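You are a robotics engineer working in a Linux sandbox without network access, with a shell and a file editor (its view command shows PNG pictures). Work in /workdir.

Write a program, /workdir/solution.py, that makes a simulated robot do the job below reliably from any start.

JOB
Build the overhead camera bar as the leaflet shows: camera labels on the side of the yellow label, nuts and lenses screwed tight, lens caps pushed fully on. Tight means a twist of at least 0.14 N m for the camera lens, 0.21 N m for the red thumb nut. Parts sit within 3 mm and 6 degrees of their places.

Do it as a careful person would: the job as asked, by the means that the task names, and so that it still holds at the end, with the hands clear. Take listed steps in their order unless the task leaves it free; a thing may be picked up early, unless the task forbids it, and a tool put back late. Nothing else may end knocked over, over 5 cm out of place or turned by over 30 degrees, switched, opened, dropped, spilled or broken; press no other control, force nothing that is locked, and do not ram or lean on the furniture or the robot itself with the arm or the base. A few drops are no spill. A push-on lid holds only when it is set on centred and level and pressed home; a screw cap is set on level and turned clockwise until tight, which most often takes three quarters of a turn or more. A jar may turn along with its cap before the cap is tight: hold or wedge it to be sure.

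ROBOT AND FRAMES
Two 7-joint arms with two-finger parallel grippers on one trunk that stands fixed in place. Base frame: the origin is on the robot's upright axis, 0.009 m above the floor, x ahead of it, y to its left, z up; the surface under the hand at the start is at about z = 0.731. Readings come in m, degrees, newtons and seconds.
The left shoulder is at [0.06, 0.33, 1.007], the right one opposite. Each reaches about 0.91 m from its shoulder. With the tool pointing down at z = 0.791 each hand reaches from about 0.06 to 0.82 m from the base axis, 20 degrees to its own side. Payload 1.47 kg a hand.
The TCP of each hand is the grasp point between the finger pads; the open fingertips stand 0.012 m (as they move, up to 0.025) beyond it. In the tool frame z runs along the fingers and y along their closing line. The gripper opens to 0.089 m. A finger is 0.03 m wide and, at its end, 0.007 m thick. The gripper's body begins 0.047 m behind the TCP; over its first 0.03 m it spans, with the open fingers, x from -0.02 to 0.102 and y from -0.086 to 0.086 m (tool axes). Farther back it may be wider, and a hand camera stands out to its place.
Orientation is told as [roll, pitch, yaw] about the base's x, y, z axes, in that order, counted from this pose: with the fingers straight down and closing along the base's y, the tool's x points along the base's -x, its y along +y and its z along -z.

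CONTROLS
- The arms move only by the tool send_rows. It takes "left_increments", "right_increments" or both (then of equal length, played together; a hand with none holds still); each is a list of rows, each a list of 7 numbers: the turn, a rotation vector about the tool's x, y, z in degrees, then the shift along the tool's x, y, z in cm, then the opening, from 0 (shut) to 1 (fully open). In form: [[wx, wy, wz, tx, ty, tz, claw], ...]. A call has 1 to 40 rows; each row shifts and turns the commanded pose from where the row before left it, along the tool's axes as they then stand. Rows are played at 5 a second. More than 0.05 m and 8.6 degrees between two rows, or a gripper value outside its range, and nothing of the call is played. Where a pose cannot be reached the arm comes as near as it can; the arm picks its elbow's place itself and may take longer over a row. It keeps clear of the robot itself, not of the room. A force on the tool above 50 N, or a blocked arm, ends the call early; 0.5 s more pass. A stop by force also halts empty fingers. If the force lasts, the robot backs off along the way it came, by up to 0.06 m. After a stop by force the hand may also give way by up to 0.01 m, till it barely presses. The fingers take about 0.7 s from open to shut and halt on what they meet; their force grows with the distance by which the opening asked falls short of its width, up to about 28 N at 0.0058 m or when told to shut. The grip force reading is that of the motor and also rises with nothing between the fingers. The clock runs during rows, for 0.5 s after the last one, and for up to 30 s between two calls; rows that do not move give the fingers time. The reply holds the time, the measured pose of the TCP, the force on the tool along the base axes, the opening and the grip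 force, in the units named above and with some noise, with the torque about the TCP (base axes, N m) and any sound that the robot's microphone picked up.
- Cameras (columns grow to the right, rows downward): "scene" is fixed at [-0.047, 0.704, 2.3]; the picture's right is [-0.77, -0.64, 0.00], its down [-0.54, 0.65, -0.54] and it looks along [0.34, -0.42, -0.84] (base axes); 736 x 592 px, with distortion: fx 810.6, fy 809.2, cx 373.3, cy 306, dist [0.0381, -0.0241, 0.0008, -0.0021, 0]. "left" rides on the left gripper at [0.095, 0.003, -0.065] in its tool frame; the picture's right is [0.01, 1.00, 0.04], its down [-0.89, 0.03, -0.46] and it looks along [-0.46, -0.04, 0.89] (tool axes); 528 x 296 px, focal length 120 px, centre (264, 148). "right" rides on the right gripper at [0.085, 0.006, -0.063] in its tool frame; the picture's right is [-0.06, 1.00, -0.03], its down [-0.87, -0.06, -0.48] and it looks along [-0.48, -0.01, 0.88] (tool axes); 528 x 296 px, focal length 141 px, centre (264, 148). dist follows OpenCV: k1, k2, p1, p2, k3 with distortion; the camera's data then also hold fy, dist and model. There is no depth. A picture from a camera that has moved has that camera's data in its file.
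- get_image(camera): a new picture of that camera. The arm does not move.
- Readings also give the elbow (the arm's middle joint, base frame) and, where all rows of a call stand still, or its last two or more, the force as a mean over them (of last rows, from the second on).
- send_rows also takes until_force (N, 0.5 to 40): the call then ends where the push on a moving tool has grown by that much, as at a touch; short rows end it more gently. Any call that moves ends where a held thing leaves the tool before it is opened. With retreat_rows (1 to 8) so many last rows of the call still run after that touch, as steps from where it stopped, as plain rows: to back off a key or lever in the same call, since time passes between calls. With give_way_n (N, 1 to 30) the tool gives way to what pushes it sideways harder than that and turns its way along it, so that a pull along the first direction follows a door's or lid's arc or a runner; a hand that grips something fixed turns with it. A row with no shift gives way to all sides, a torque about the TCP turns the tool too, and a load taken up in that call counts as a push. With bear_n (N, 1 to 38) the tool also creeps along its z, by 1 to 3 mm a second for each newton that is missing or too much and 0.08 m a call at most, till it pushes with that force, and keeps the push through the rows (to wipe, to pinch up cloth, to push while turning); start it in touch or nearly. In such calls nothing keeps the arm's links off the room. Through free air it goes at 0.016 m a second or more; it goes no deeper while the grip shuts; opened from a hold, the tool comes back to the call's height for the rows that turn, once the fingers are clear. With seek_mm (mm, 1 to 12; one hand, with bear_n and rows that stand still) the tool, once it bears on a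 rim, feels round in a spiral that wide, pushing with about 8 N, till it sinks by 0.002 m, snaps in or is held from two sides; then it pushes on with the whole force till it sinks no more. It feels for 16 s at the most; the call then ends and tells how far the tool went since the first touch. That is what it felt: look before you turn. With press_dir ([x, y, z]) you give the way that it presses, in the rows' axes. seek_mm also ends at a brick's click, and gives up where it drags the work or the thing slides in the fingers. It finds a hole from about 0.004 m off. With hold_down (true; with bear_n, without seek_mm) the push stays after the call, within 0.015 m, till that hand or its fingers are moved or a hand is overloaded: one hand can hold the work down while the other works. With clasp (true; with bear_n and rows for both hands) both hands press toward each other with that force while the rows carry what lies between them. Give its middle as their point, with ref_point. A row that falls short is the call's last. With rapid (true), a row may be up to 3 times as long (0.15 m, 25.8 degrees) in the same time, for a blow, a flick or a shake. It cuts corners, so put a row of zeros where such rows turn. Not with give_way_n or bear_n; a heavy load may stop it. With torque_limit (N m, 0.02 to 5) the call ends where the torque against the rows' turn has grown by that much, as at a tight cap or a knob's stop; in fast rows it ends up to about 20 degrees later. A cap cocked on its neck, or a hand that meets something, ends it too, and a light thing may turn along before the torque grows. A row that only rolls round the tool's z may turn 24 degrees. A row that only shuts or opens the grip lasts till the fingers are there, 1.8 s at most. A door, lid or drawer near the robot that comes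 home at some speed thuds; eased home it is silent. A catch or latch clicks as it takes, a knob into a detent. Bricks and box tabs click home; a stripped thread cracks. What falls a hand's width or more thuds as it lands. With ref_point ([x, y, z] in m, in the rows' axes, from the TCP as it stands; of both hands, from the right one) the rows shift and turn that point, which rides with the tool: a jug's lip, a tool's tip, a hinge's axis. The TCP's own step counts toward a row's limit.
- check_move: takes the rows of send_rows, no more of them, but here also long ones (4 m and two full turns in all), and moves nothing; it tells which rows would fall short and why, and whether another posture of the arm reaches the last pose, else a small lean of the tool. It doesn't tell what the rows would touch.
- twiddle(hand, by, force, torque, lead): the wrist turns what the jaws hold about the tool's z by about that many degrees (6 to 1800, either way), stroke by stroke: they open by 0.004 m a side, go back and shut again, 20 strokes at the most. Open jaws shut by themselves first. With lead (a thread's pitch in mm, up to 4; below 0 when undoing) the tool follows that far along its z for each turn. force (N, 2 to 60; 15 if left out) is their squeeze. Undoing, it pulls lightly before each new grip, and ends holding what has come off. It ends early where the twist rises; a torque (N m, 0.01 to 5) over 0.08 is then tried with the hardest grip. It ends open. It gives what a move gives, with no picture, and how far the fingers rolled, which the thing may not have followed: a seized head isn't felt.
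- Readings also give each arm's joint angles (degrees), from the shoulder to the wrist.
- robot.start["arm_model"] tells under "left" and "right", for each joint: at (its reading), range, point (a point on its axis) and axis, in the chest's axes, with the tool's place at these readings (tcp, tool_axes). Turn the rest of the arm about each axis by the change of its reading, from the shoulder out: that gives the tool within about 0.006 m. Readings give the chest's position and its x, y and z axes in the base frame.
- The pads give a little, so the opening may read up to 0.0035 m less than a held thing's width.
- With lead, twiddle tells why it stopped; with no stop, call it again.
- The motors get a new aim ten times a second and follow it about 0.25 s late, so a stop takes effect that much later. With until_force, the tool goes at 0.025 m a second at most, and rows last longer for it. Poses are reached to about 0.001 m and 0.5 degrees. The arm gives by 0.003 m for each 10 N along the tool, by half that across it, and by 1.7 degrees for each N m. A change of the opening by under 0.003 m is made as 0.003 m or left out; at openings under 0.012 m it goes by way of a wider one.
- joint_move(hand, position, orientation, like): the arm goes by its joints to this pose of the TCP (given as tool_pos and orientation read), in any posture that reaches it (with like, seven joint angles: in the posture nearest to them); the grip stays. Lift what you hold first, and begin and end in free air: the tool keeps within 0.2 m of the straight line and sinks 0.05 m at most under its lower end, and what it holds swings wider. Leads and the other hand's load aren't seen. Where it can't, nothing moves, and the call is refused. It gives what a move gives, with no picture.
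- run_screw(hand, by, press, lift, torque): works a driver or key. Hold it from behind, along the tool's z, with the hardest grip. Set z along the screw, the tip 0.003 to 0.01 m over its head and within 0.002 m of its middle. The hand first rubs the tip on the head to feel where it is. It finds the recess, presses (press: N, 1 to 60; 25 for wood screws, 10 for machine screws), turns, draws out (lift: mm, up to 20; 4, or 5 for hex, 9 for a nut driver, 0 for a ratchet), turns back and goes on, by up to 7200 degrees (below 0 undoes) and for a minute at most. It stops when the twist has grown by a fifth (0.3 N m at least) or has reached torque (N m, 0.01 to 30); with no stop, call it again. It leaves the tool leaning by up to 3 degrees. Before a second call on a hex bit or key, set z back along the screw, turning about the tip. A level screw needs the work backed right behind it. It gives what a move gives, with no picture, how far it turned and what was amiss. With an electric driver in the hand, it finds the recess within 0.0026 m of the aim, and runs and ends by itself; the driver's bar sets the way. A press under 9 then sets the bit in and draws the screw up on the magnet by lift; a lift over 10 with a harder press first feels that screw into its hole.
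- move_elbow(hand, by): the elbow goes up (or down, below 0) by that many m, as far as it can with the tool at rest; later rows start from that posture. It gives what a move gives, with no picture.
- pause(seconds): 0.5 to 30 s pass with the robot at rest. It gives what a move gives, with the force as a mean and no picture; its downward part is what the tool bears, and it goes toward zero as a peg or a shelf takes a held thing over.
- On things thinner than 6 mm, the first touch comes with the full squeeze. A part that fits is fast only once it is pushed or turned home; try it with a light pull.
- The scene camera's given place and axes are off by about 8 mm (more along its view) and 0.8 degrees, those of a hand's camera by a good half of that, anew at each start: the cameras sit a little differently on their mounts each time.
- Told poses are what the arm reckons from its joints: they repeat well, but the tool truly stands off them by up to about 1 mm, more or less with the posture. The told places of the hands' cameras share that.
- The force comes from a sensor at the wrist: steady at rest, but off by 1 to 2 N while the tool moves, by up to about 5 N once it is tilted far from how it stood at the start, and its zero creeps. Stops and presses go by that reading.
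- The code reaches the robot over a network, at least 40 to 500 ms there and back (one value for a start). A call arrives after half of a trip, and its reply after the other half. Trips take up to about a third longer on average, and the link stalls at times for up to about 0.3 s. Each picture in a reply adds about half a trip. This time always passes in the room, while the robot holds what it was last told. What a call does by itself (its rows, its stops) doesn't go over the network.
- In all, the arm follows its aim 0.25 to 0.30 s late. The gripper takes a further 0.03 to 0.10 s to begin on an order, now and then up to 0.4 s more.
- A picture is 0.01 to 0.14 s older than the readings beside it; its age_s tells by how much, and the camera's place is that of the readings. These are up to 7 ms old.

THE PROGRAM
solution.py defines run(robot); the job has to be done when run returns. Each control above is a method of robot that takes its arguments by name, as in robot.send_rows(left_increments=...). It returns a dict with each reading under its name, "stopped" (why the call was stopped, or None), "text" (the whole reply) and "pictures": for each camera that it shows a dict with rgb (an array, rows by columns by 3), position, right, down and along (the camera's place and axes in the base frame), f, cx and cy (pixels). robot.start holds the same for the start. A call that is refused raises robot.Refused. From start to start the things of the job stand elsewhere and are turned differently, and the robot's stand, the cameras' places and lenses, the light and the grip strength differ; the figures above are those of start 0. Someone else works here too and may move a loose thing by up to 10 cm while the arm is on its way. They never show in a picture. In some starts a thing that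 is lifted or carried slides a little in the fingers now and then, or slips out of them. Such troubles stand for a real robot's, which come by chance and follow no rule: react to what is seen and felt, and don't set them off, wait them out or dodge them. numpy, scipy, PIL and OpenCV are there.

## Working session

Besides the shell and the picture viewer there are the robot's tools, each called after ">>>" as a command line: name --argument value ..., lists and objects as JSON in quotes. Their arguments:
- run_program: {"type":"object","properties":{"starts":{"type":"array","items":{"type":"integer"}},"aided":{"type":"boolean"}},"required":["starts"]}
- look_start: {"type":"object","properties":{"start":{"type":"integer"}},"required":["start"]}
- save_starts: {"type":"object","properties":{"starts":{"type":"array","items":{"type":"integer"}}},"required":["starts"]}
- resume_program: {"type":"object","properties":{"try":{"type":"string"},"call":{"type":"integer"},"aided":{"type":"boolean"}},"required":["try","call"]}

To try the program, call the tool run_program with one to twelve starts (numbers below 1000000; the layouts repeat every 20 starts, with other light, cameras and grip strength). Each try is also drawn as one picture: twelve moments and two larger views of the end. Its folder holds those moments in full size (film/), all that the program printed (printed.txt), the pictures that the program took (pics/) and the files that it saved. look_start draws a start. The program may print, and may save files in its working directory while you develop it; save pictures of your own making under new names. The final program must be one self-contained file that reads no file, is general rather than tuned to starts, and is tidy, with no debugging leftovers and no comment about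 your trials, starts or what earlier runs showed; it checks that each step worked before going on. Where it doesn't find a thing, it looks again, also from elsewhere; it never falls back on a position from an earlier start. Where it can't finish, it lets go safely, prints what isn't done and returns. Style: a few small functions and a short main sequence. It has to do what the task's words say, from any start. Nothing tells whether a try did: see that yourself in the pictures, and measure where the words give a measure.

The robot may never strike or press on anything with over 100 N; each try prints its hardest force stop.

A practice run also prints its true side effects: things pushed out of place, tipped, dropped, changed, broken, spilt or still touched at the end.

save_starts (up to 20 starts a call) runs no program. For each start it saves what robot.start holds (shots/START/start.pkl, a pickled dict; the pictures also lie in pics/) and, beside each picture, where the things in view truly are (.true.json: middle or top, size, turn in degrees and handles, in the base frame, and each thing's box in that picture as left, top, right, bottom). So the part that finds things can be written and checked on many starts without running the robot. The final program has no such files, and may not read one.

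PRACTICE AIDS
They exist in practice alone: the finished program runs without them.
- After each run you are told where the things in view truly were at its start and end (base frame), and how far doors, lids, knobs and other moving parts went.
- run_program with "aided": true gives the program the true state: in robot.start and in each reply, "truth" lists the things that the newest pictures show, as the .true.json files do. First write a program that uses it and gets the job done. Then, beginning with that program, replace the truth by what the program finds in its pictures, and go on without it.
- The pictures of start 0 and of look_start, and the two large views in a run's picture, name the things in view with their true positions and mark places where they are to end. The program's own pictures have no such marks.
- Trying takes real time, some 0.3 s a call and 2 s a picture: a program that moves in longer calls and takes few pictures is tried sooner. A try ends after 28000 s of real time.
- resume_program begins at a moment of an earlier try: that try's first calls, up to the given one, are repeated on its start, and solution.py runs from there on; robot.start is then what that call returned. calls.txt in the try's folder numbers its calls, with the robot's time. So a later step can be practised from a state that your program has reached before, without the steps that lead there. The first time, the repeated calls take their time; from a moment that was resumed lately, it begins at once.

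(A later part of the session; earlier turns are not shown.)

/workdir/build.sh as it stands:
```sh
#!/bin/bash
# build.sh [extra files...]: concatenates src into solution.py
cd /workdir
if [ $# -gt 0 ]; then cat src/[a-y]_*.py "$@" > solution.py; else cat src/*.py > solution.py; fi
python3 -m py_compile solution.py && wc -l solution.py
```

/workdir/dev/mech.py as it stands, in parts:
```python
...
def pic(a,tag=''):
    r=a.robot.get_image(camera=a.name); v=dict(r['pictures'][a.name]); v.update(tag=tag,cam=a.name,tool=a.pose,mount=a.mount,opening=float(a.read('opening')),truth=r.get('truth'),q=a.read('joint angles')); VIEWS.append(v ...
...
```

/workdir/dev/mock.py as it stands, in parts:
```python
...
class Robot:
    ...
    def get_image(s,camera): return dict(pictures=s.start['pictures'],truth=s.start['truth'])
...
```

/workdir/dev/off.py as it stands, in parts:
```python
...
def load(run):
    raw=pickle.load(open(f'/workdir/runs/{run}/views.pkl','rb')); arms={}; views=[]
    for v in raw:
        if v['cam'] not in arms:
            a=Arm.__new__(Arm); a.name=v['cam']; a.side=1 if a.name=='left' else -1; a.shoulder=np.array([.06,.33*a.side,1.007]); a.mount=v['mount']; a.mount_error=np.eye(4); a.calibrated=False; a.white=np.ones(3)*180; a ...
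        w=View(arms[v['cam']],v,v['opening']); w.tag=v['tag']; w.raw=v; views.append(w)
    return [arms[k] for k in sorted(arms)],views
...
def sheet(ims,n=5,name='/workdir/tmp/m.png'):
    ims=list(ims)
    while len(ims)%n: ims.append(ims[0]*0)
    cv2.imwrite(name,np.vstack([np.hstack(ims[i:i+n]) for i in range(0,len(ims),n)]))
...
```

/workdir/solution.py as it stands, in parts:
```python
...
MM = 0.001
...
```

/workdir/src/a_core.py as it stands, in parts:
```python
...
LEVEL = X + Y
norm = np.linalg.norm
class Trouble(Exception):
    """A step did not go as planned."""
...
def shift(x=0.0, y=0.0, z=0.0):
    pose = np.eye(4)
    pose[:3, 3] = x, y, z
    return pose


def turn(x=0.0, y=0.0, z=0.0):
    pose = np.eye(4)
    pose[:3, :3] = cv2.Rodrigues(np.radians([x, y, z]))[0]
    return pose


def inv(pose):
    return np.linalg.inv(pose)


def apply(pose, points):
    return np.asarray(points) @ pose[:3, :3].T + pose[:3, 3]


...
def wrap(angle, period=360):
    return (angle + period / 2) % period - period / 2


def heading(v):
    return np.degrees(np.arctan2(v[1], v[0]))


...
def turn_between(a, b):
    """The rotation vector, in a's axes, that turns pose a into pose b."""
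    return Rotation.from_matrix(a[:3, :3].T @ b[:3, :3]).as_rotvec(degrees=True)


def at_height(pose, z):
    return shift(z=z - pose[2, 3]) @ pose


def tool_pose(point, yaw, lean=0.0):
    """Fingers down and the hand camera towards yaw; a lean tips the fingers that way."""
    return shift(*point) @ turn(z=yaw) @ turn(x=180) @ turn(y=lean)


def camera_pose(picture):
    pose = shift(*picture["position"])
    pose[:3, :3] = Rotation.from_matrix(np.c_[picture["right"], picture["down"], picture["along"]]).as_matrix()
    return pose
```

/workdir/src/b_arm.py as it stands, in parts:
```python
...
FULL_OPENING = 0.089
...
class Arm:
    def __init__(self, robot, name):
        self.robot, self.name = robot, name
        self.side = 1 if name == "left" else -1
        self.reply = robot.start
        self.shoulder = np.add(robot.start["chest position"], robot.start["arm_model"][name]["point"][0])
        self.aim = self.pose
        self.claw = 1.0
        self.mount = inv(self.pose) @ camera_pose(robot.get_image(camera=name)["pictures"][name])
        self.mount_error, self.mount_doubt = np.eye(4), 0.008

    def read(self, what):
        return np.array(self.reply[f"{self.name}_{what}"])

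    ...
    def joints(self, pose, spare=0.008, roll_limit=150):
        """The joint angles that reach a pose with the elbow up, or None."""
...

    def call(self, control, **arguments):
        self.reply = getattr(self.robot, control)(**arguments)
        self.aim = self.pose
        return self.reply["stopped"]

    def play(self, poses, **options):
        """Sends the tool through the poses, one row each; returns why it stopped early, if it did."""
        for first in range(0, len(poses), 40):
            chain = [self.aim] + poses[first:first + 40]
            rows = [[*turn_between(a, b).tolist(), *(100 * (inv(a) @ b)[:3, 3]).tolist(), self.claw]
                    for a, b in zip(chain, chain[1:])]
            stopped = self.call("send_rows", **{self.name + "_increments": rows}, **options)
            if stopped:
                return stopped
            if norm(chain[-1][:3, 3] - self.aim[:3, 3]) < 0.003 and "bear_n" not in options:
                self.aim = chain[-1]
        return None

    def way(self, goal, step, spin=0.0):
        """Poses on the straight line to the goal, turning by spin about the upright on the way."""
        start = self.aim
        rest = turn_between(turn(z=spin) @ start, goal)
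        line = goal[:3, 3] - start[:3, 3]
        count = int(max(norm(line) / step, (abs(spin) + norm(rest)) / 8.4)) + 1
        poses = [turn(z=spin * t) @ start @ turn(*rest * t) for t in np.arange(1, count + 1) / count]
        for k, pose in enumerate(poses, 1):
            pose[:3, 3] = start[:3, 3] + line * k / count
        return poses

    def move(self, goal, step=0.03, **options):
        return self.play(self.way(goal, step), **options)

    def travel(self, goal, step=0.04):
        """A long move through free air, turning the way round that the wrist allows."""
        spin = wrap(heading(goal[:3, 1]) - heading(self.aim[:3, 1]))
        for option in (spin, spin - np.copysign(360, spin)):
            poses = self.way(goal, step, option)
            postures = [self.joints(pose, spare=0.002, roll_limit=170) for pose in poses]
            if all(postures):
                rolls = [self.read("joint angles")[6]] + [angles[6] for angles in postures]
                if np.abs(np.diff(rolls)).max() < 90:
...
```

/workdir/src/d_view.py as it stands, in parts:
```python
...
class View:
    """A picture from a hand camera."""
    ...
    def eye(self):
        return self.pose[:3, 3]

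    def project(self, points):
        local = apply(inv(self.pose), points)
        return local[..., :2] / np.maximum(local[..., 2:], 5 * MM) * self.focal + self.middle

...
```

```bash
cd /workdir && python3 - <<'E'
s=open('/workdir/src/b_arm.py').read()
s=s.replace("self.mount_error, self.mount_doubt = np.eye(4), 0.008","self.mount_error, self.calibrated, self.white = np.eye(4), False, np.full(3, 180.0)")
a=s.index('    def call(self')
s=s[:a]+'''    def call(self, control, **arguments):
        """Works a control of the robot; returns why it stopped early, if it did."""
        try:
            self.reply = getattr(self.robot, control)(**arguments)
        except self.robot.Refused as refusal:
            raise Trouble(f"{control} was refused: {refusal}") from refusal
        self.aim = self.pose
        return self.reply["stopped"]

    def play(self, poses, **options):
        """Sends the tool through the poses, one row each."""
        for first in range(0, len(poses), 40):
            chain = [self.aim] + poses[first:first + 40]
            rows = [[*turn_between(a, b).tolist(), *(100 * (inv(a) @ b)[:3, 3]).tolist(), self.claw]
                    for a, b in zip(chain, chain[1:])]
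            if stopped := self.call("send_rows", **{self.name + "_increments": rows}, **options):
                return stopped
            if norm(chain[-1][:3, 3] - self.aim[:3, 3]) > 0.012 and first + 40 >= len(poses):
                return "the arm fell short"
            self.aim = chain[-1]
        return None

    def move(self, goal, step=0.03, spin=0.0):
        """A move through free air."""
        if stopped := self.play(way(self.aim, goal, step, spin, eased=True)):
            raise Trouble(stopped)

    def feel(self, goal, step, force):
        """Moves towards the goal until something pushes back; returns whether it did."""
        return bool(self.play(way(self.aim, goal, step), until_force=force))

    def swing(self, goal):
        """A move by the joints, which also sets the elbow upright again."""
        angles = Rotation.from_matrix((goal @ turn(y=180))[:3, :3]).as_euler("xyz", degrees=True)
        if not (posture := self.joints(goal, spare=0.0, roll_limit=180)):
            raise Trouble("a pose is out of reach")
        if stopped := self.call("joint_move", hand=self.name, position=goal[:3, 3].tolist(),
                                orientation=angles.tolist(), like=np.array(posture).tolist()):
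            raise Trouble(stopped)
        self.aim = goal

    def set_opening(self, opening):
        self.claw = float(np.clip(opening / FULL_OPENING, 0, 1))
        self.play([self.aim])

    def look(self):
        return View(self, self.robot.get_image(camera=self.name)["pictures"][self.name], self.read("opening"))


'''
open('/workdir/src/b_arm.py','w').write(s)
s=open('/workdir/src/a_core.py').read()
s=s.replace('''def camera_pose(''','''def way(start, goal, step, spin=0.0, eased=False):
    """Poses on the straight line to the goal, turning by spin about the upright on the way."""
    rest = turn_between(turn(z=spin) @ start, goal)
    line = goal[:3, 3] - start[:3, 3]
    count = int(max(norm(line) / step, (abs(spin) + norm(rest)) / 8.4)) + 1
    strides = [0.5] + [1] * (count - 1) + [0.4, 0.1] if eased else [1] * count
    return [shift(*start[:3, 3] + line * t) @ turn(z=spin * t) @ shift(*-start[:3, 3]) @ start @ turn(*rest * t)
            for t in np.cumsum(strides) / count]


def camera_pose(''')
open('/workdir/src/a_core.py','w').write(s)
E
cat > dev/e14.py <<'E'
def viewpoint(arm, spot, height, twist, lean):
    outward = heading(spot - arm.shoulder)
    for yaw, tilt in itertools.product((twist, twist / 2, 0), (lean, 15, 30, 0)):
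        pose = tool_pose(spot * LEVEL + height * Z, outward + yaw, tilt)
        pose = shift(*(spot - (pose @ arm.mount)[:3, 3]) * LEVEL) @ pose
        if arm.joints(pose): return pose
def run(robot):
    L,R=Arm(robot,'left'),Arm(robot,'right')
    park=lambda a: tool_pose([0.3,a.side*0.62,1.05],a.side*50)
    R.swing(park(R)); E=[]
    for a in (L,R):
        for k,(y,x) in enumerate((y,x) for i,y in enumerate((.08,.28,.48,.66)) for x in (.42,.6,.77)[::(-1)**i]):
            g=viewpoint(a,np.array([x,y*a.side,0]),.9,(70,-70,0)[k%3] if x<.7 else 0,(0,25)[k%2] if x<.7 else 10)
            if k==0: a.swing(at_height(g,.98))
            a.move(g,.04,wrap(heading(g[:3,1])-heading(a.aim[:3,1])))
            E.append(np.r_[(a.pose-g)[:3,3]*1000,a.read('joint angles')[2]])
            pic(a,'early'); a.play([a.aim]); pic(a,'survey')
        a.move(at_height(a.aim,.98)); a.swing(park(a))
    E=np.array(E); print(np.round(E[:12].mean(0),1),np.round(E[12:].mean(0),1),np.round(abs(E).max(0),1))
    if abs([t for t in robot.start['truth'] if t['name']=='camera bar'][0]['yaw']-109)<2:
        L.swing(tool_pose([.45,.12,.92],0)); R.swing(tool_pose([.45,-.3,1.05],90,80)); R.move(tool_pose([.45,-.08,1.05],90,80))
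        for yaw in (0,-90,90):
            L.swing(tool_pose([.45,.12,.92],yaw)); L.set_opening(.05); v=pic(R,'hand'); v['other']=L.pose
        pic(R,'x')
E
./build.sh dev/mech.py dev/e14.py; python3 dev/mock.py 19 2>&1 | tail -3
```

```text
738 solution.py
[-0.  0. -0.  0.] [ 0. -0. -0.  0.] [0. 0. 0. 0.]
19 ok 64 136
```

>>> run_program --starts '[40,22,23,28,39,26,25,27]' --aided true

```text
start 40: the program ran to its end; ended at 123 s after 105 calls; force stops 0; side effects: none; picture: runs/021_start40/film.png
truly, at the start (base frame, m): camera bar middle [0.483, -0.139, 0.767], turned -47.0 degrees; clamp plate middle [0.718, -0.028, 0.745], turned 123.0 degrees; blue camera middle [0.493, 0.353, 0.753], turned 156.0 degrees; ring light middle [0.641, -0.576, 0.738], turned 108.0 degrees; orange lens cap middle [0.747, -0.241, 0.737], turned 141.0 degrees; blue camera middle [0.708, 0.361, 0.753], turned 6.0 degrees; ring light middle [0.884, -0.375, 0.738], turned 58.0 degrees; orange lens cap middle [0.504, -0.359, 0.737], turned 88.0 degrees; blue camera middle [0.633, 0.177, 0.753], turned -108.0 degrees; ring light middle [0.61, -0.454, 0.738], turned 115.0 degrees; orange lens cap middle [0.685, -0.362, 0.737], turned -21.0 degrees; bar spacer middle [0.549, 0.187, 0.746], turned -91.0 degrees; bar spacer middle [0.524, 0.035, 0.746], turned 35.0 degrees; camera lens middle [0.601, 0.315, 0.747], turned 166.0 degrees; camera lens middle [0.76, 0.23, 0.747], turned -99.0 degrees; camera lens middle [0.595, 0.257, 0.747], turned 130.0 degrees
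truly, at the end (base frame, m): camera bar middle [0.483, -0.139, 0.767], turned -47.0 degrees; clamp plate middle [0.718, -0.028, 0.745], turned 123.0 degrees; blue camera middle [0.493, 0.353, 0.753], turned 156.0 degrees; ring light middle [0.641, -0.576, 0.738], turned 108.0 degrees; orange lens cap middle [0.747, -0.241, 0.737], turned 141.0 degrees; blue camera middle [0.708, 0.361, 0.753], turned 6.0 degrees; ring light middle [0.884, -0.375, 0.738], turned 58.0 degrees; orange lens cap middle [0.504, -0.359, 0.737], turned 88.0 degrees; blue camera middle [0.633, 0.177, 0.753], turned -108.0 degrees; ring light middle [0.61, -0.454, 0.738], turned 115.0 degrees; orange lens cap middle [0.685, -0.362, 0.737], turned -21.0 degrees; bar spacer middle [0.549, 0.187, 0.746], turned -91.0 degrees; bar spacer middle [0.524, 0.035, 0.746], turned 35.0 degrees; camera lens middle [0.601, 0.315, 0.747], turned 166.0 degrees; camera lens middle [0.76, 0.23, 0.747], turned -99.0 degrees; camera lens middle [0.595, 0.257, 0.747], turned 130.0 degrees
[  0.    0.5  -0.2 -18.5] [ 0.2 -0.1 -0.1 -8.4] [ 1.   1.3  1.1 45.7]

start 22: the program ran to its end; ended at 139 s after 105 calls; force stops 0; side effects: none; picture: runs/021_start22/film.png
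truly, at the start (base frame, m): camera bar middle [0.612, 0.075, 0.772], turned -90.0 degrees; clamp plate middle [0.691, 0.07, 0.749], turned 92.0 degrees; blue camera middle [0.764, 0.278, 0.758], turned 102.0 degrees; ring light middle [0.594, -0.154, 0.742], turned 15.0 degrees; orange lens cap middle [0.709, -0.319, 0.741], turned -43.0 degrees; blue camera middle [0.597, 0.543, 0.758], turned 84.0 degrees; ring light middle [0.449, -0.12, 0.742], turned 63.0 degrees; orange lens cap middle [0.52, -0.313, 0.741], turned 32.0 degrees; blue camera middle [0.504, 0.365, 0.758], turned -88.0 degrees; ring light middle [0.615, -0.259, 0.742], turned 146.0 degrees; orange lens cap middle [0.732, -0.175, 0.741], turned -17.0 degrees; bar spacer middle [0.684, 0.431, 0.751], turned 116.0 degrees; bar spacer middle [0.72, 0.372, 0.751], turned -72.0 degrees; camera lens middle [0.587, 0.384, 0.752], turned -64.0 degrees; camera lens middle [0.468, 0.159, 0.752], turned -141.0 degrees; camera lens middle [0.411, 0.333, 0.752], turned 169.0 degrees
truly, at the end (base frame, m): camera bar middle [0.612, 0.075, 0.772], turned -90.0 degrees; clamp plate middle [0.691, 0.07, 0.749], turned 92.0 degrees; blue camera middle [0.764, 0.278, 0.758], turned 102.0 degrees; ring light middle [0.594, -0.154, 0.742], turned 15.0 degrees; orange lens cap middle [0.709, -0.319, 0.741], turned -43.0 degrees; blue camera middle [0.597, 0.543, 0.758], turned 84.0 degrees; ring light middle [0.449, -0.12, 0.742], turned 63.0 degrees; orange lens cap middle [0.52, -0.313, 0.741], turned 32.0 degrees; blue camera middle [0.504, 0.365, 0.758], turned -88.0 degrees; ring light middle [0.615, -0.259, 0.742], turned 146.0 degrees; orange lens cap middle [0.732, -0.175, 0.741], turned -17.0 degrees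; bar spacer middle [0.684, 0.431, 0.751], turned 116.0 degrees; bar spacer middle [0.72, 0.372, 0.751], turned -72.0 degrees; camera lens middle [0.587, 0.384, 0.752], turned -64.0 degrees; camera lens middle [0.468, 0.159, 0.752], turned -141.0 degrees; camera lens middle [0.411, 0.333, 0.752], turned 169.0 degrees
[  0.   -0.1   0.3 -19.4] [ 0.2 -0.3 -0.  -9.1] [ 0.8  0.6  0.9 45.5]

start 23: the program ran to its end; ended at 150 s after 105 calls; force stops 0; side effects: none; picture: runs/021_start23/film.png
truly, at the start (base frame, m): camera bar middle [0.44, -0.018, 0.769], turned 49.0 degrees; clamp plate middle [0.644, 0.008, 0.75], turned -99.0 degrees; blue camera middle [0.495, 0.314, 0.756], turned 58.0 degrees; ring light middle [0.716, -0.402, 0.741], turned 136.0 degrees; orange lens cap middle [0.41, -0.278, 0.741], turned -5.0 degrees; blue camera middle [0.729, 0.408, 0.756], turned -36.0 degrees; ring light middle [0.53, -0.273, 0.741], turned 73.0 degrees; orange lens cap middle [0.637, -0.479, 0.741], turned 171.0 degrees; blue camera middle [0.587, 0.299, 0.756], turned -141.0 degrees; ring light middle [0.433, -0.168, 0.741], turned 158.0 degrees; orange lens cap middle [0.512, -0.187, 0.741], turned -75.0 degrees; bar spacer middle [0.771, 0.283, 0.749], turned -38.0 degrees; bar spacer middle [0.582, 0.18, 0.749], turned 64.0 degrees; camera lens middle [0.378, 0.331, 0.75], turned -69.0 degrees; camera lens middle [0.479, 0.426, 0.75], turned -54.0 degrees; camera lens middle [0.583, 0.224, 0.75], turned -147.0 degrees
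truly, at the end (base frame, m): camera bar middle [0.44, -0.018, 0.769], turned 49.0 degrees; clamp plate middle [0.644, 0.008, 0.75], turned -99.0 degrees; blue camera middle [0.495, 0.314, 0.756], turned 58.0 degrees; ring light middle [0.716, -0.402, 0.741], turned 136.0 degrees; orange lens cap middle [0.41, -0.278, 0.741], turned -5.0 degrees; blue camera middle [0.729, 0.408, 0.756], turned -36.0 degrees; ring light middle [0.53, -0.273, 0.741], turned 73.0 degrees; orange lens cap middle [0.637, -0.479, 0.741], turned 171.0 degrees; blue camera middle [0.587, 0.299, 0.756], turned -141.0 degrees; ring light middle [0.433, -0.168, 0.741], turned 158.0 degrees; orange lens cap middle [0.512, -0.187, 0.741], turned -75.0 degrees; bar spacer middle [0.771, 0.283, 0.749], turned -38.0 degrees; bar spacer middle [0.582, 0.18, 0.749], turned 64.0 degrees; camera lens middle [0.378, 0.331, 0.75], turned -69.0 degrees; camera lens middle [0.479, 0.426, 0.75], turned -54.0 degrees; camera lens middle [0.583, 0.224, 0.75], turned -147.0 degrees
[ -0.4   0.4  -0.2 -18.6] [ 0.3 -0.   0.5 -8.5] [ 1.4  0.9  1.  46.3]

start 28: the program ran to its end; ended at 128 s after 105 calls; force stops 0; side effects: none; picture: runs/021_start28/film.png
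truly, at the start (base frame, m): camera bar middle [0.585, -0.169, 0.784], turned -113.0 degrees; clamp plate middle [0.683, -0.232, 0.761], turned -103.0 degrees; blue camera middle [0.759, -0.008, 0.77], turned 153.0 degrees; ring light middle [0.761, -0.514, 0.754], turned -63.0 degrees; orange lens cap middle [0.746, -0.372, 0.753], turned -100.0 degrees; blue camera middle [0.486, -0.071, 0.77], turned -97.0 degrees; ring light middle [0.39, -0.411, 0.754], turned -17.0 degrees; orange lens cap middle [0.558, -0.651, 0.753], turned 15.0 degrees; blue camera middle [0.696, 0.268, 0.77], turned -46.0 degrees; ring light middle [0.629, -0.523, 0.754], turned 128.0 degrees; orange lens cap middle [0.68, -0.587, 0.753], turned 160.0 degrees; bar spacer middle [0.611, 0.251, 0.762], turned -135.0 degrees; bar spacer middle [0.741, 0.062, 0.762], turned -24.0 degrees; camera lens middle [0.684, 0.09, 0.763], turned 169.0 degrees; camera lens middle [0.421, 0.19, 0.763], turned -29.0 degrees; camera lens middle [0.746, 0.148, 0.763], turned 43.0 degrees
truly, at the end (base frame, m): camera bar middle [0.585, -0.169, 0.784], turned -113.0 degrees; clamp plate middle [0.683, -0.232, 0.761], turned -103.0 degrees; blue camera middle [0.759, -0.008, 0.77], turned 153.0 degrees; ring light middle [0.761, -0.514, 0.754], turned -63.0 degrees; orange lens cap middle [0.746, -0.372, 0.753], turned -100.0 degrees; blue camera middle [0.486, -0.071, 0.77], turned -97.0 degrees; ring light middle [0.39, -0.411, 0.754], turned -17.0 degrees; orange lens cap middle [0.558, -0.651, 0.753], turned 15.0 degrees; blue camera middle [0.696, 0.268, 0.77], turned -46.0 degrees; ring light middle [0.629, -0.523, 0.754], turned 128.0 degrees; orange lens cap middle [0.68, -0.587, 0.753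], turned 160.0 degrees; bar spacer middle [0.611, 0.251, 0.762], turned -135.0 degrees; bar spacer middle [0.741, 0.062, 0.762], turned -24.0 degrees; camera lens middle [0.684, 0.09, 0.763], turned 169.0 degrees; camera lens middle [0.421, 0.19, 0.763], turned -29.0 degrees; camera lens middle [0.746, 0.148, 0.763], turned 43.0 degrees
[ -0.    0.2   0.2 -19.2] [-0.3  0.3 -0.3 -8.1] [ 1.1  1.3  1.3 44.9]

start 39: the program ran to its end; ended at 161 s after 118 calls; force stops 0; side effects: none; picture: runs/021_start39/film.png
truly, at the start (base frame, m): camera bar middle [0.672, -0.144, 0.77], turned 109.0 degrees; clamp plate middle [0.733, -0.017, 0.75], turned -71.0 degrees; blue camera middle [0.585, 0.201, 0.757], turned 107.0 degrees; ring light middle [0.676, -0.546, 0.742], turned 127.0 degrees; orange lens cap middle [0.614, -0.473, 0.741], turned -119.0 degrees; blue camera middle [0.554, -0.072, 0.757], turned -41.0 degrees; ring light middle [0.819, -0.265, 0.742], turned -147.0 degrees; orange lens cap middle [0.509, -0.277, 0.741], turned 161.0 degrees; blue camera middle [0.688, 0.408, 0.757], turned 112.0 degrees; ring light middle [0.647, -0.378, 0.742], turned -180.0 degrees; orange lens cap middle [0.823, -0.575, 0.741], turned 113.0 degrees; bar spacer middle [0.903, 0.233, 0.75], turned -154.0 degrees; bar spacer middle [0.724, 0.202, 0.75], turned 174.0 degrees; camera lens middle [0.487, 0.068, 0.751], turned 158.0 degrees; camera lens middle [0.425, -0.039, 0.751], turned -57.0 degrees; camera lens middle [0.456, 0.265, 0.751], turned -99.0 degrees
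truly, at the end (base frame, m): camera bar middle [0.672, -0.144, 0.77], turned 109.0 degrees; clamp plate middle [0.733, -0.017, 0.75], turned -71.0 degrees; blue camera middle [0.585, 0.201, 0.757], turned 107.0 degrees; ring light middle [0.676, -0.546, 0.742], turned 127.0 degrees; orange lens cap middle [0.614, -0.473, 0.741], turned -119.0 degrees; blue camera middle [0.554, -0.072, 0.757], turned -41.0 degrees; ring light middle [0.819, -0.265, 0.742], turned -147.0 degrees; orange lens cap middle [0.509, -0.277, 0.741], turned 161.0 degrees; blue camera middle [0.688, 0.408, 0.757], turned 112.0 degrees; ring light middle [0.647, -0.378, 0.742], turned -180.0 degrees; orange lens cap middle [0.823, -0.575, 0.741], turned 113.0 degrees; bar spacer middle [0.903, 0.233, 0.75], turned -154.0 degrees; bar spacer middle [0.724, 0.202, 0.75], turned 174.0 degrees; camera lens middle [0.487, 0.068, 0.751], turned 158.0 degrees; camera lens middle [0.425, -0.039, 0.751], turned -57.0 degrees; camera lens middle [0.456, 0.265, 0.751], turned -99.0 degrees
[ -0.1   0.3   0.  -19.1] [-0.2  0.1 -0.  -8.5] [ 0.6  0.9  0.8 45. ]

start 26: the program ran to its end; ended at 142 s after 105 calls; force stops 0; side effects: none; picture: runs/021_start26/film.png
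truly, at the start (base frame, m): camera bar middle [0.5, -0.163, 0.769], turned 10.0 degrees; clamp plate middle [0.716, -0.098, 0.749], turned -87.0 degrees; blue camera middle [0.617, 0.177, 0.756], turned 24.0 degrees; ring light middle [0.532, -0.003, 0.742], turned -1.0 degrees; orange lens cap middle [0.908, -0.317, 0.741], turned 8.0 degrees; blue camera middle [0.765, 0.225, 0.756], turned -112.0 degrees; ring light middle [0.776, -0.419, 0.742], turned -166.0 degrees; orange lens cap middle [0.667, -0.284, 0.741], turned -30.0 degrees; blue camera middle [0.764, 0.303, 0.756], turned 107.0 degrees; ring light middle [0.572, -0.516, 0.742], turned -35.0 degrees; orange lens cap middle [0.514, -0.282, 0.741], turned 139.0 degrees; bar spacer middle [0.515, 0.161, 0.749], turned -2.0 degrees; bar spacer middle [0.659, -0.009, 0.749], turned 38.0 degrees; camera lens middle [0.468, 0.285, 0.75], turned 121.0 degrees; camera lens middle [0.672, 0.088, 0.75], turned -53.0 degrees; camera lens middle [0.707, 0.294, 0.75], turned -97.0 degrees
truly, at the end (base frame, m): camera bar middle [0.5, -0.163, 0.769], turned 10.0 degrees; clamp plate middle [0.716, -0.098, 0.749], turned -87.0 degrees; blue camera middle [0.617, 0.177, 0.756], turned 24.0 degrees; ring light middle [0.532, -0.003, 0.742], turned -1.0 degrees; orange lens cap middle [0.908, -0.317, 0.741], turned 8.0 degrees; blue camera middle [0.765, 0.225, 0.756], turned -112.0 degrees; ring light middle [0.776, -0.419, 0.742], turned -166.0 degrees; orange lens cap middle [0.667, -0.284, 0.741], turned -30.0 degrees; blue camera middle [0.764, 0.303, 0.756], turned 107.0 degrees; ring light middle [0.572, -0.516, 0.742], turned -35.0 degrees; orange lens cap middle [0.514, -0.282, 0.741], turned 139.0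 degrees; bar spacer middle [0.515, 0.161, 0.749], turned -2.0 degrees; bar spacer middle [0.659, -0.009, 0.749], turned 38.0 degrees; camera lens middle [0.468, 0.285, 0.75], turned 121.0 degrees; camera lens middle [0.672, 0.088, 0.75], turned -53.0 degrees; camera lens middle [0.707, 0.294, 0.75], turned -97.0 degrees
[  0.   -0.2   0.3 -18.2] [-0.6 -0.2 -0.1 -8.2] [ 1.3  0.9  1.  44.6]

start 25: the program ran to its end; ended at 154 s after 105 calls; force stops 0; side effects: none; picture: runs/021_start25/film.png
truly, at the start (base frame, m): camera bar middle [0.487, 0.059, 0.769], turned 127.0 degrees; clamp plate middle [0.669, 0.054, 0.75], turned 83.0 degrees; blue camera middle [0.89, 0.223, 0.756], turned -154.0 degrees; ring light middle [0.76, -0.163, 0.742], turned -1.0 degrees; orange lens cap middle [0.668, -0.503, 0.741], turned -171.0 degrees; blue camera middle [0.704, 0.294, 0.756], turned 60.0 degrees; ring light middle [0.712, -0.353, 0.742], turned -65.0 degrees; orange lens cap middle [0.648, -0.175, 0.741], turned -165.0 degrees; blue camera middle [0.445, 0.272, 0.756], turned -27.0 degrees; ring light middle [0.587, -0.423, 0.742], turned -68.0 degrees; orange lens cap middle [0.508, -0.163, 0.741], turned 68.0 degrees; bar spacer middle [0.619, 0.326, 0.749], turned 170.0 degrees; bar spacer middle [0.61, 0.376, 0.749], turned 119.0 degrees; camera lens middle [0.64, 0.481, 0.75], turned -17.0 degrees; camera lens middle [0.754, 0.042, 0.75], turned 150.0 degrees; camera lens middle [0.722, 0.392, 0.75], turned -67.0 degrees
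truly, at the end (base frame, m): camera bar middle [0.487, 0.059, 0.769], turned 127.0 degrees; clamp plate middle [0.669, 0.054, 0.75], turned 83.0 degrees; blue camera middle [0.89, 0.223, 0.756], turned -154.0 degrees; ring light middle [0.76, -0.163, 0.742], turned -1.0 degrees; orange lens cap middle [0.668, -0.503, 0.741], turned -171.0 degrees; blue camera middle [0.704, 0.294, 0.756], turned 60.0 degrees; ring light middle [0.712, -0.353, 0.742], turned -65.0 degrees; orange lens cap middle [0.648, -0.175, 0.741], turned -165.0 degrees; blue camera middle [0.445, 0.272, 0.756], turned -27.0 degrees; ring light middle [0.587, -0.423, 0.742], turned -68.0 degrees; orange lens cap middle [0.508, -0.163, 0.741], turned 68.0 degrees; bar spacer middle [0.619, 0.326, 0.749], turned 170.0 degrees; bar spacer middle [0.61, 0.376, 0.749], turned 119.0 degrees; camera lens middle [0.64, 0.481, 0.75], turned -17.0 degrees; camera lens middle [0.754, 0.042, 0.75], turned 150.0 degrees; camera lens middle [0.722, 0.392, 0.75], turned -67.0 degrees
[  0.1   0.5  -0.  -18.5] [-0.3 -0.  -0.1 -8.6] [ 0.7  1.1  0.9 44.9]

start 27: the program ran to its end; ended at 139 s after 105 calls; force stops 0; side effects: none; picture: runs/021_start27/film.png
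truly, at the start (base frame, m): camera bar middle [0.624, -0.288, 0.768], turned -102.0 degrees; clamp plate middle [0.704, -0.271, 0.749], turned 78.0 degrees; blue camera middle [0.745, -0.031, 0.755], turned 176.0 degrees; ring light middle [0.447, -0.422, 0.741], turned 75.0 degrees; orange lens cap middle [0.553, -0.482, 0.74], turned 17.0 degrees; blue camera middle [0.704, 0.146, 0.755], turned 88.0 degrees; ring light middle [0.479, -0.694, 0.741], turned 146.0 degrees; orange lens cap middle [0.587, -0.732, 0.74], turned -99.0 degrees; blue camera middle [0.757, 0.078, 0.755], turned -101.0 degrees; ring light middle [0.786, -0.306, 0.741], turned -163.0 degrees; orange lens cap middle [0.75, -0.426, 0.74], turned 73.0 degrees; bar spacer middle [0.822, -0.18, 0.748], turned -175.0 degrees; bar spacer middle [0.628, 0.185, 0.748], turned 166.0 degrees; camera lens middle [0.642, -0.008, 0.749], turned 78.0 degrees; camera lens middle [0.513, 0.117, 0.749], turned -177.0 degrees; camera lens middle [0.513, -0.078, 0.749], turned 158.0 degrees
truly, at the end (base frame, m): camera bar middle [0.624, -0.288, 0.768], turned -102.0 degrees; clamp plate middle [0.704, -0.271, 0.749], turned 78.0 degrees; blue camera middle [0.745, -0.031, 0.755], turned 176.0 degrees; ring light middle [0.447, -0.422, 0.741], turned 75.0 degrees; orange lens cap middle [0.553, -0.482, 0.74], turned 17.0 degrees; blue camera middle [0.704, 0.146, 0.755], turned 88.0 degrees; ring light middle [0.479, -0.694, 0.741], turned 146.0 degrees; orange lens cap middle [0.587, -0.732, 0.74], turned -99.0 degrees; blue camera middle [0.757, 0.078, 0.755], turned -101.0 degrees; ring light middle [0.786, -0.306, 0.741], turned -163.0 degrees; orange lens cap middle [0.75, -0.426, 0.74],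 turned 73.0 degrees; bar spacer middle [0.822, -0.18, 0.748], turned -175.0 degrees; bar spacer middle [0.628, 0.185, 0.748], turned 166.0 degrees; camera lens middle [0.642, -0.008, 0.749], turned 78.0 degrees; camera lens middle [0.513, 0.117, 0.749], turned -177.0 degrees; camera lens middle [0.513, -0.078, 0.749], turned 158.0 degrees
[ -0.2  -0.2  -0.3 -18.7] [-0.   0.  -0.1 -8.3] [ 0.9  0.7  0.7 44.6]
```

```bash
cd /workdir
cat > dev/t9.py <<'E'
exec(open('/workdir/dev/off.py').read())
arms,views=load('021_start39'); ims=[]
for v in views:
    if v.tag!='hand': continue
    P=v.raw['other']; k=4; c=v.project(P[:3,3]+[0,0,.1]); o=c-[65,120]
    im=cv2.warpAffine(v.raw['rgb'][:,:,::-1].copy(),np.array([[k,0,-k*o[0]],[0,k,-k*o[1]]]),(530,800),flags=cv2.INTER_CUBIC); im=(255*(im/255.)**.6).astype(np.uint8)
    ax=X if abs(P[0,0])>.5 else Y
    for a in range(-140,141,20):
        for z in range(-300,21,20):
            p=(v.project(apply(P,(ax*a+Z*z)*MM))-o)*k
            cv2.circle(im,tuple(p.round().astype(int)),3 if a%100==0 and z%100==0 else 1,(0,0,255) if a>0 else (0,255,0),-1)
    ims.append(im)
sheet(ims,3)
d=[]
for a,b in zip(views[0:48:2],views[1:48:2]):
    s,_=cv2.phaseCorrelate(a.rgb[:160,130:400,1].astype(float),b.rgb[:160,130:400,1].astype(float)); d.append([norm(s),1000*norm(a.eye-b.eye),norm(turn_between(a.told,b.told))])
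print(np.max(d,0),np.mean(d,0))
E
python3 dev/t9.py
```

```text
[0.1682 0.4583 0.034 ] [0.0823 0.1966 0.0248]
```

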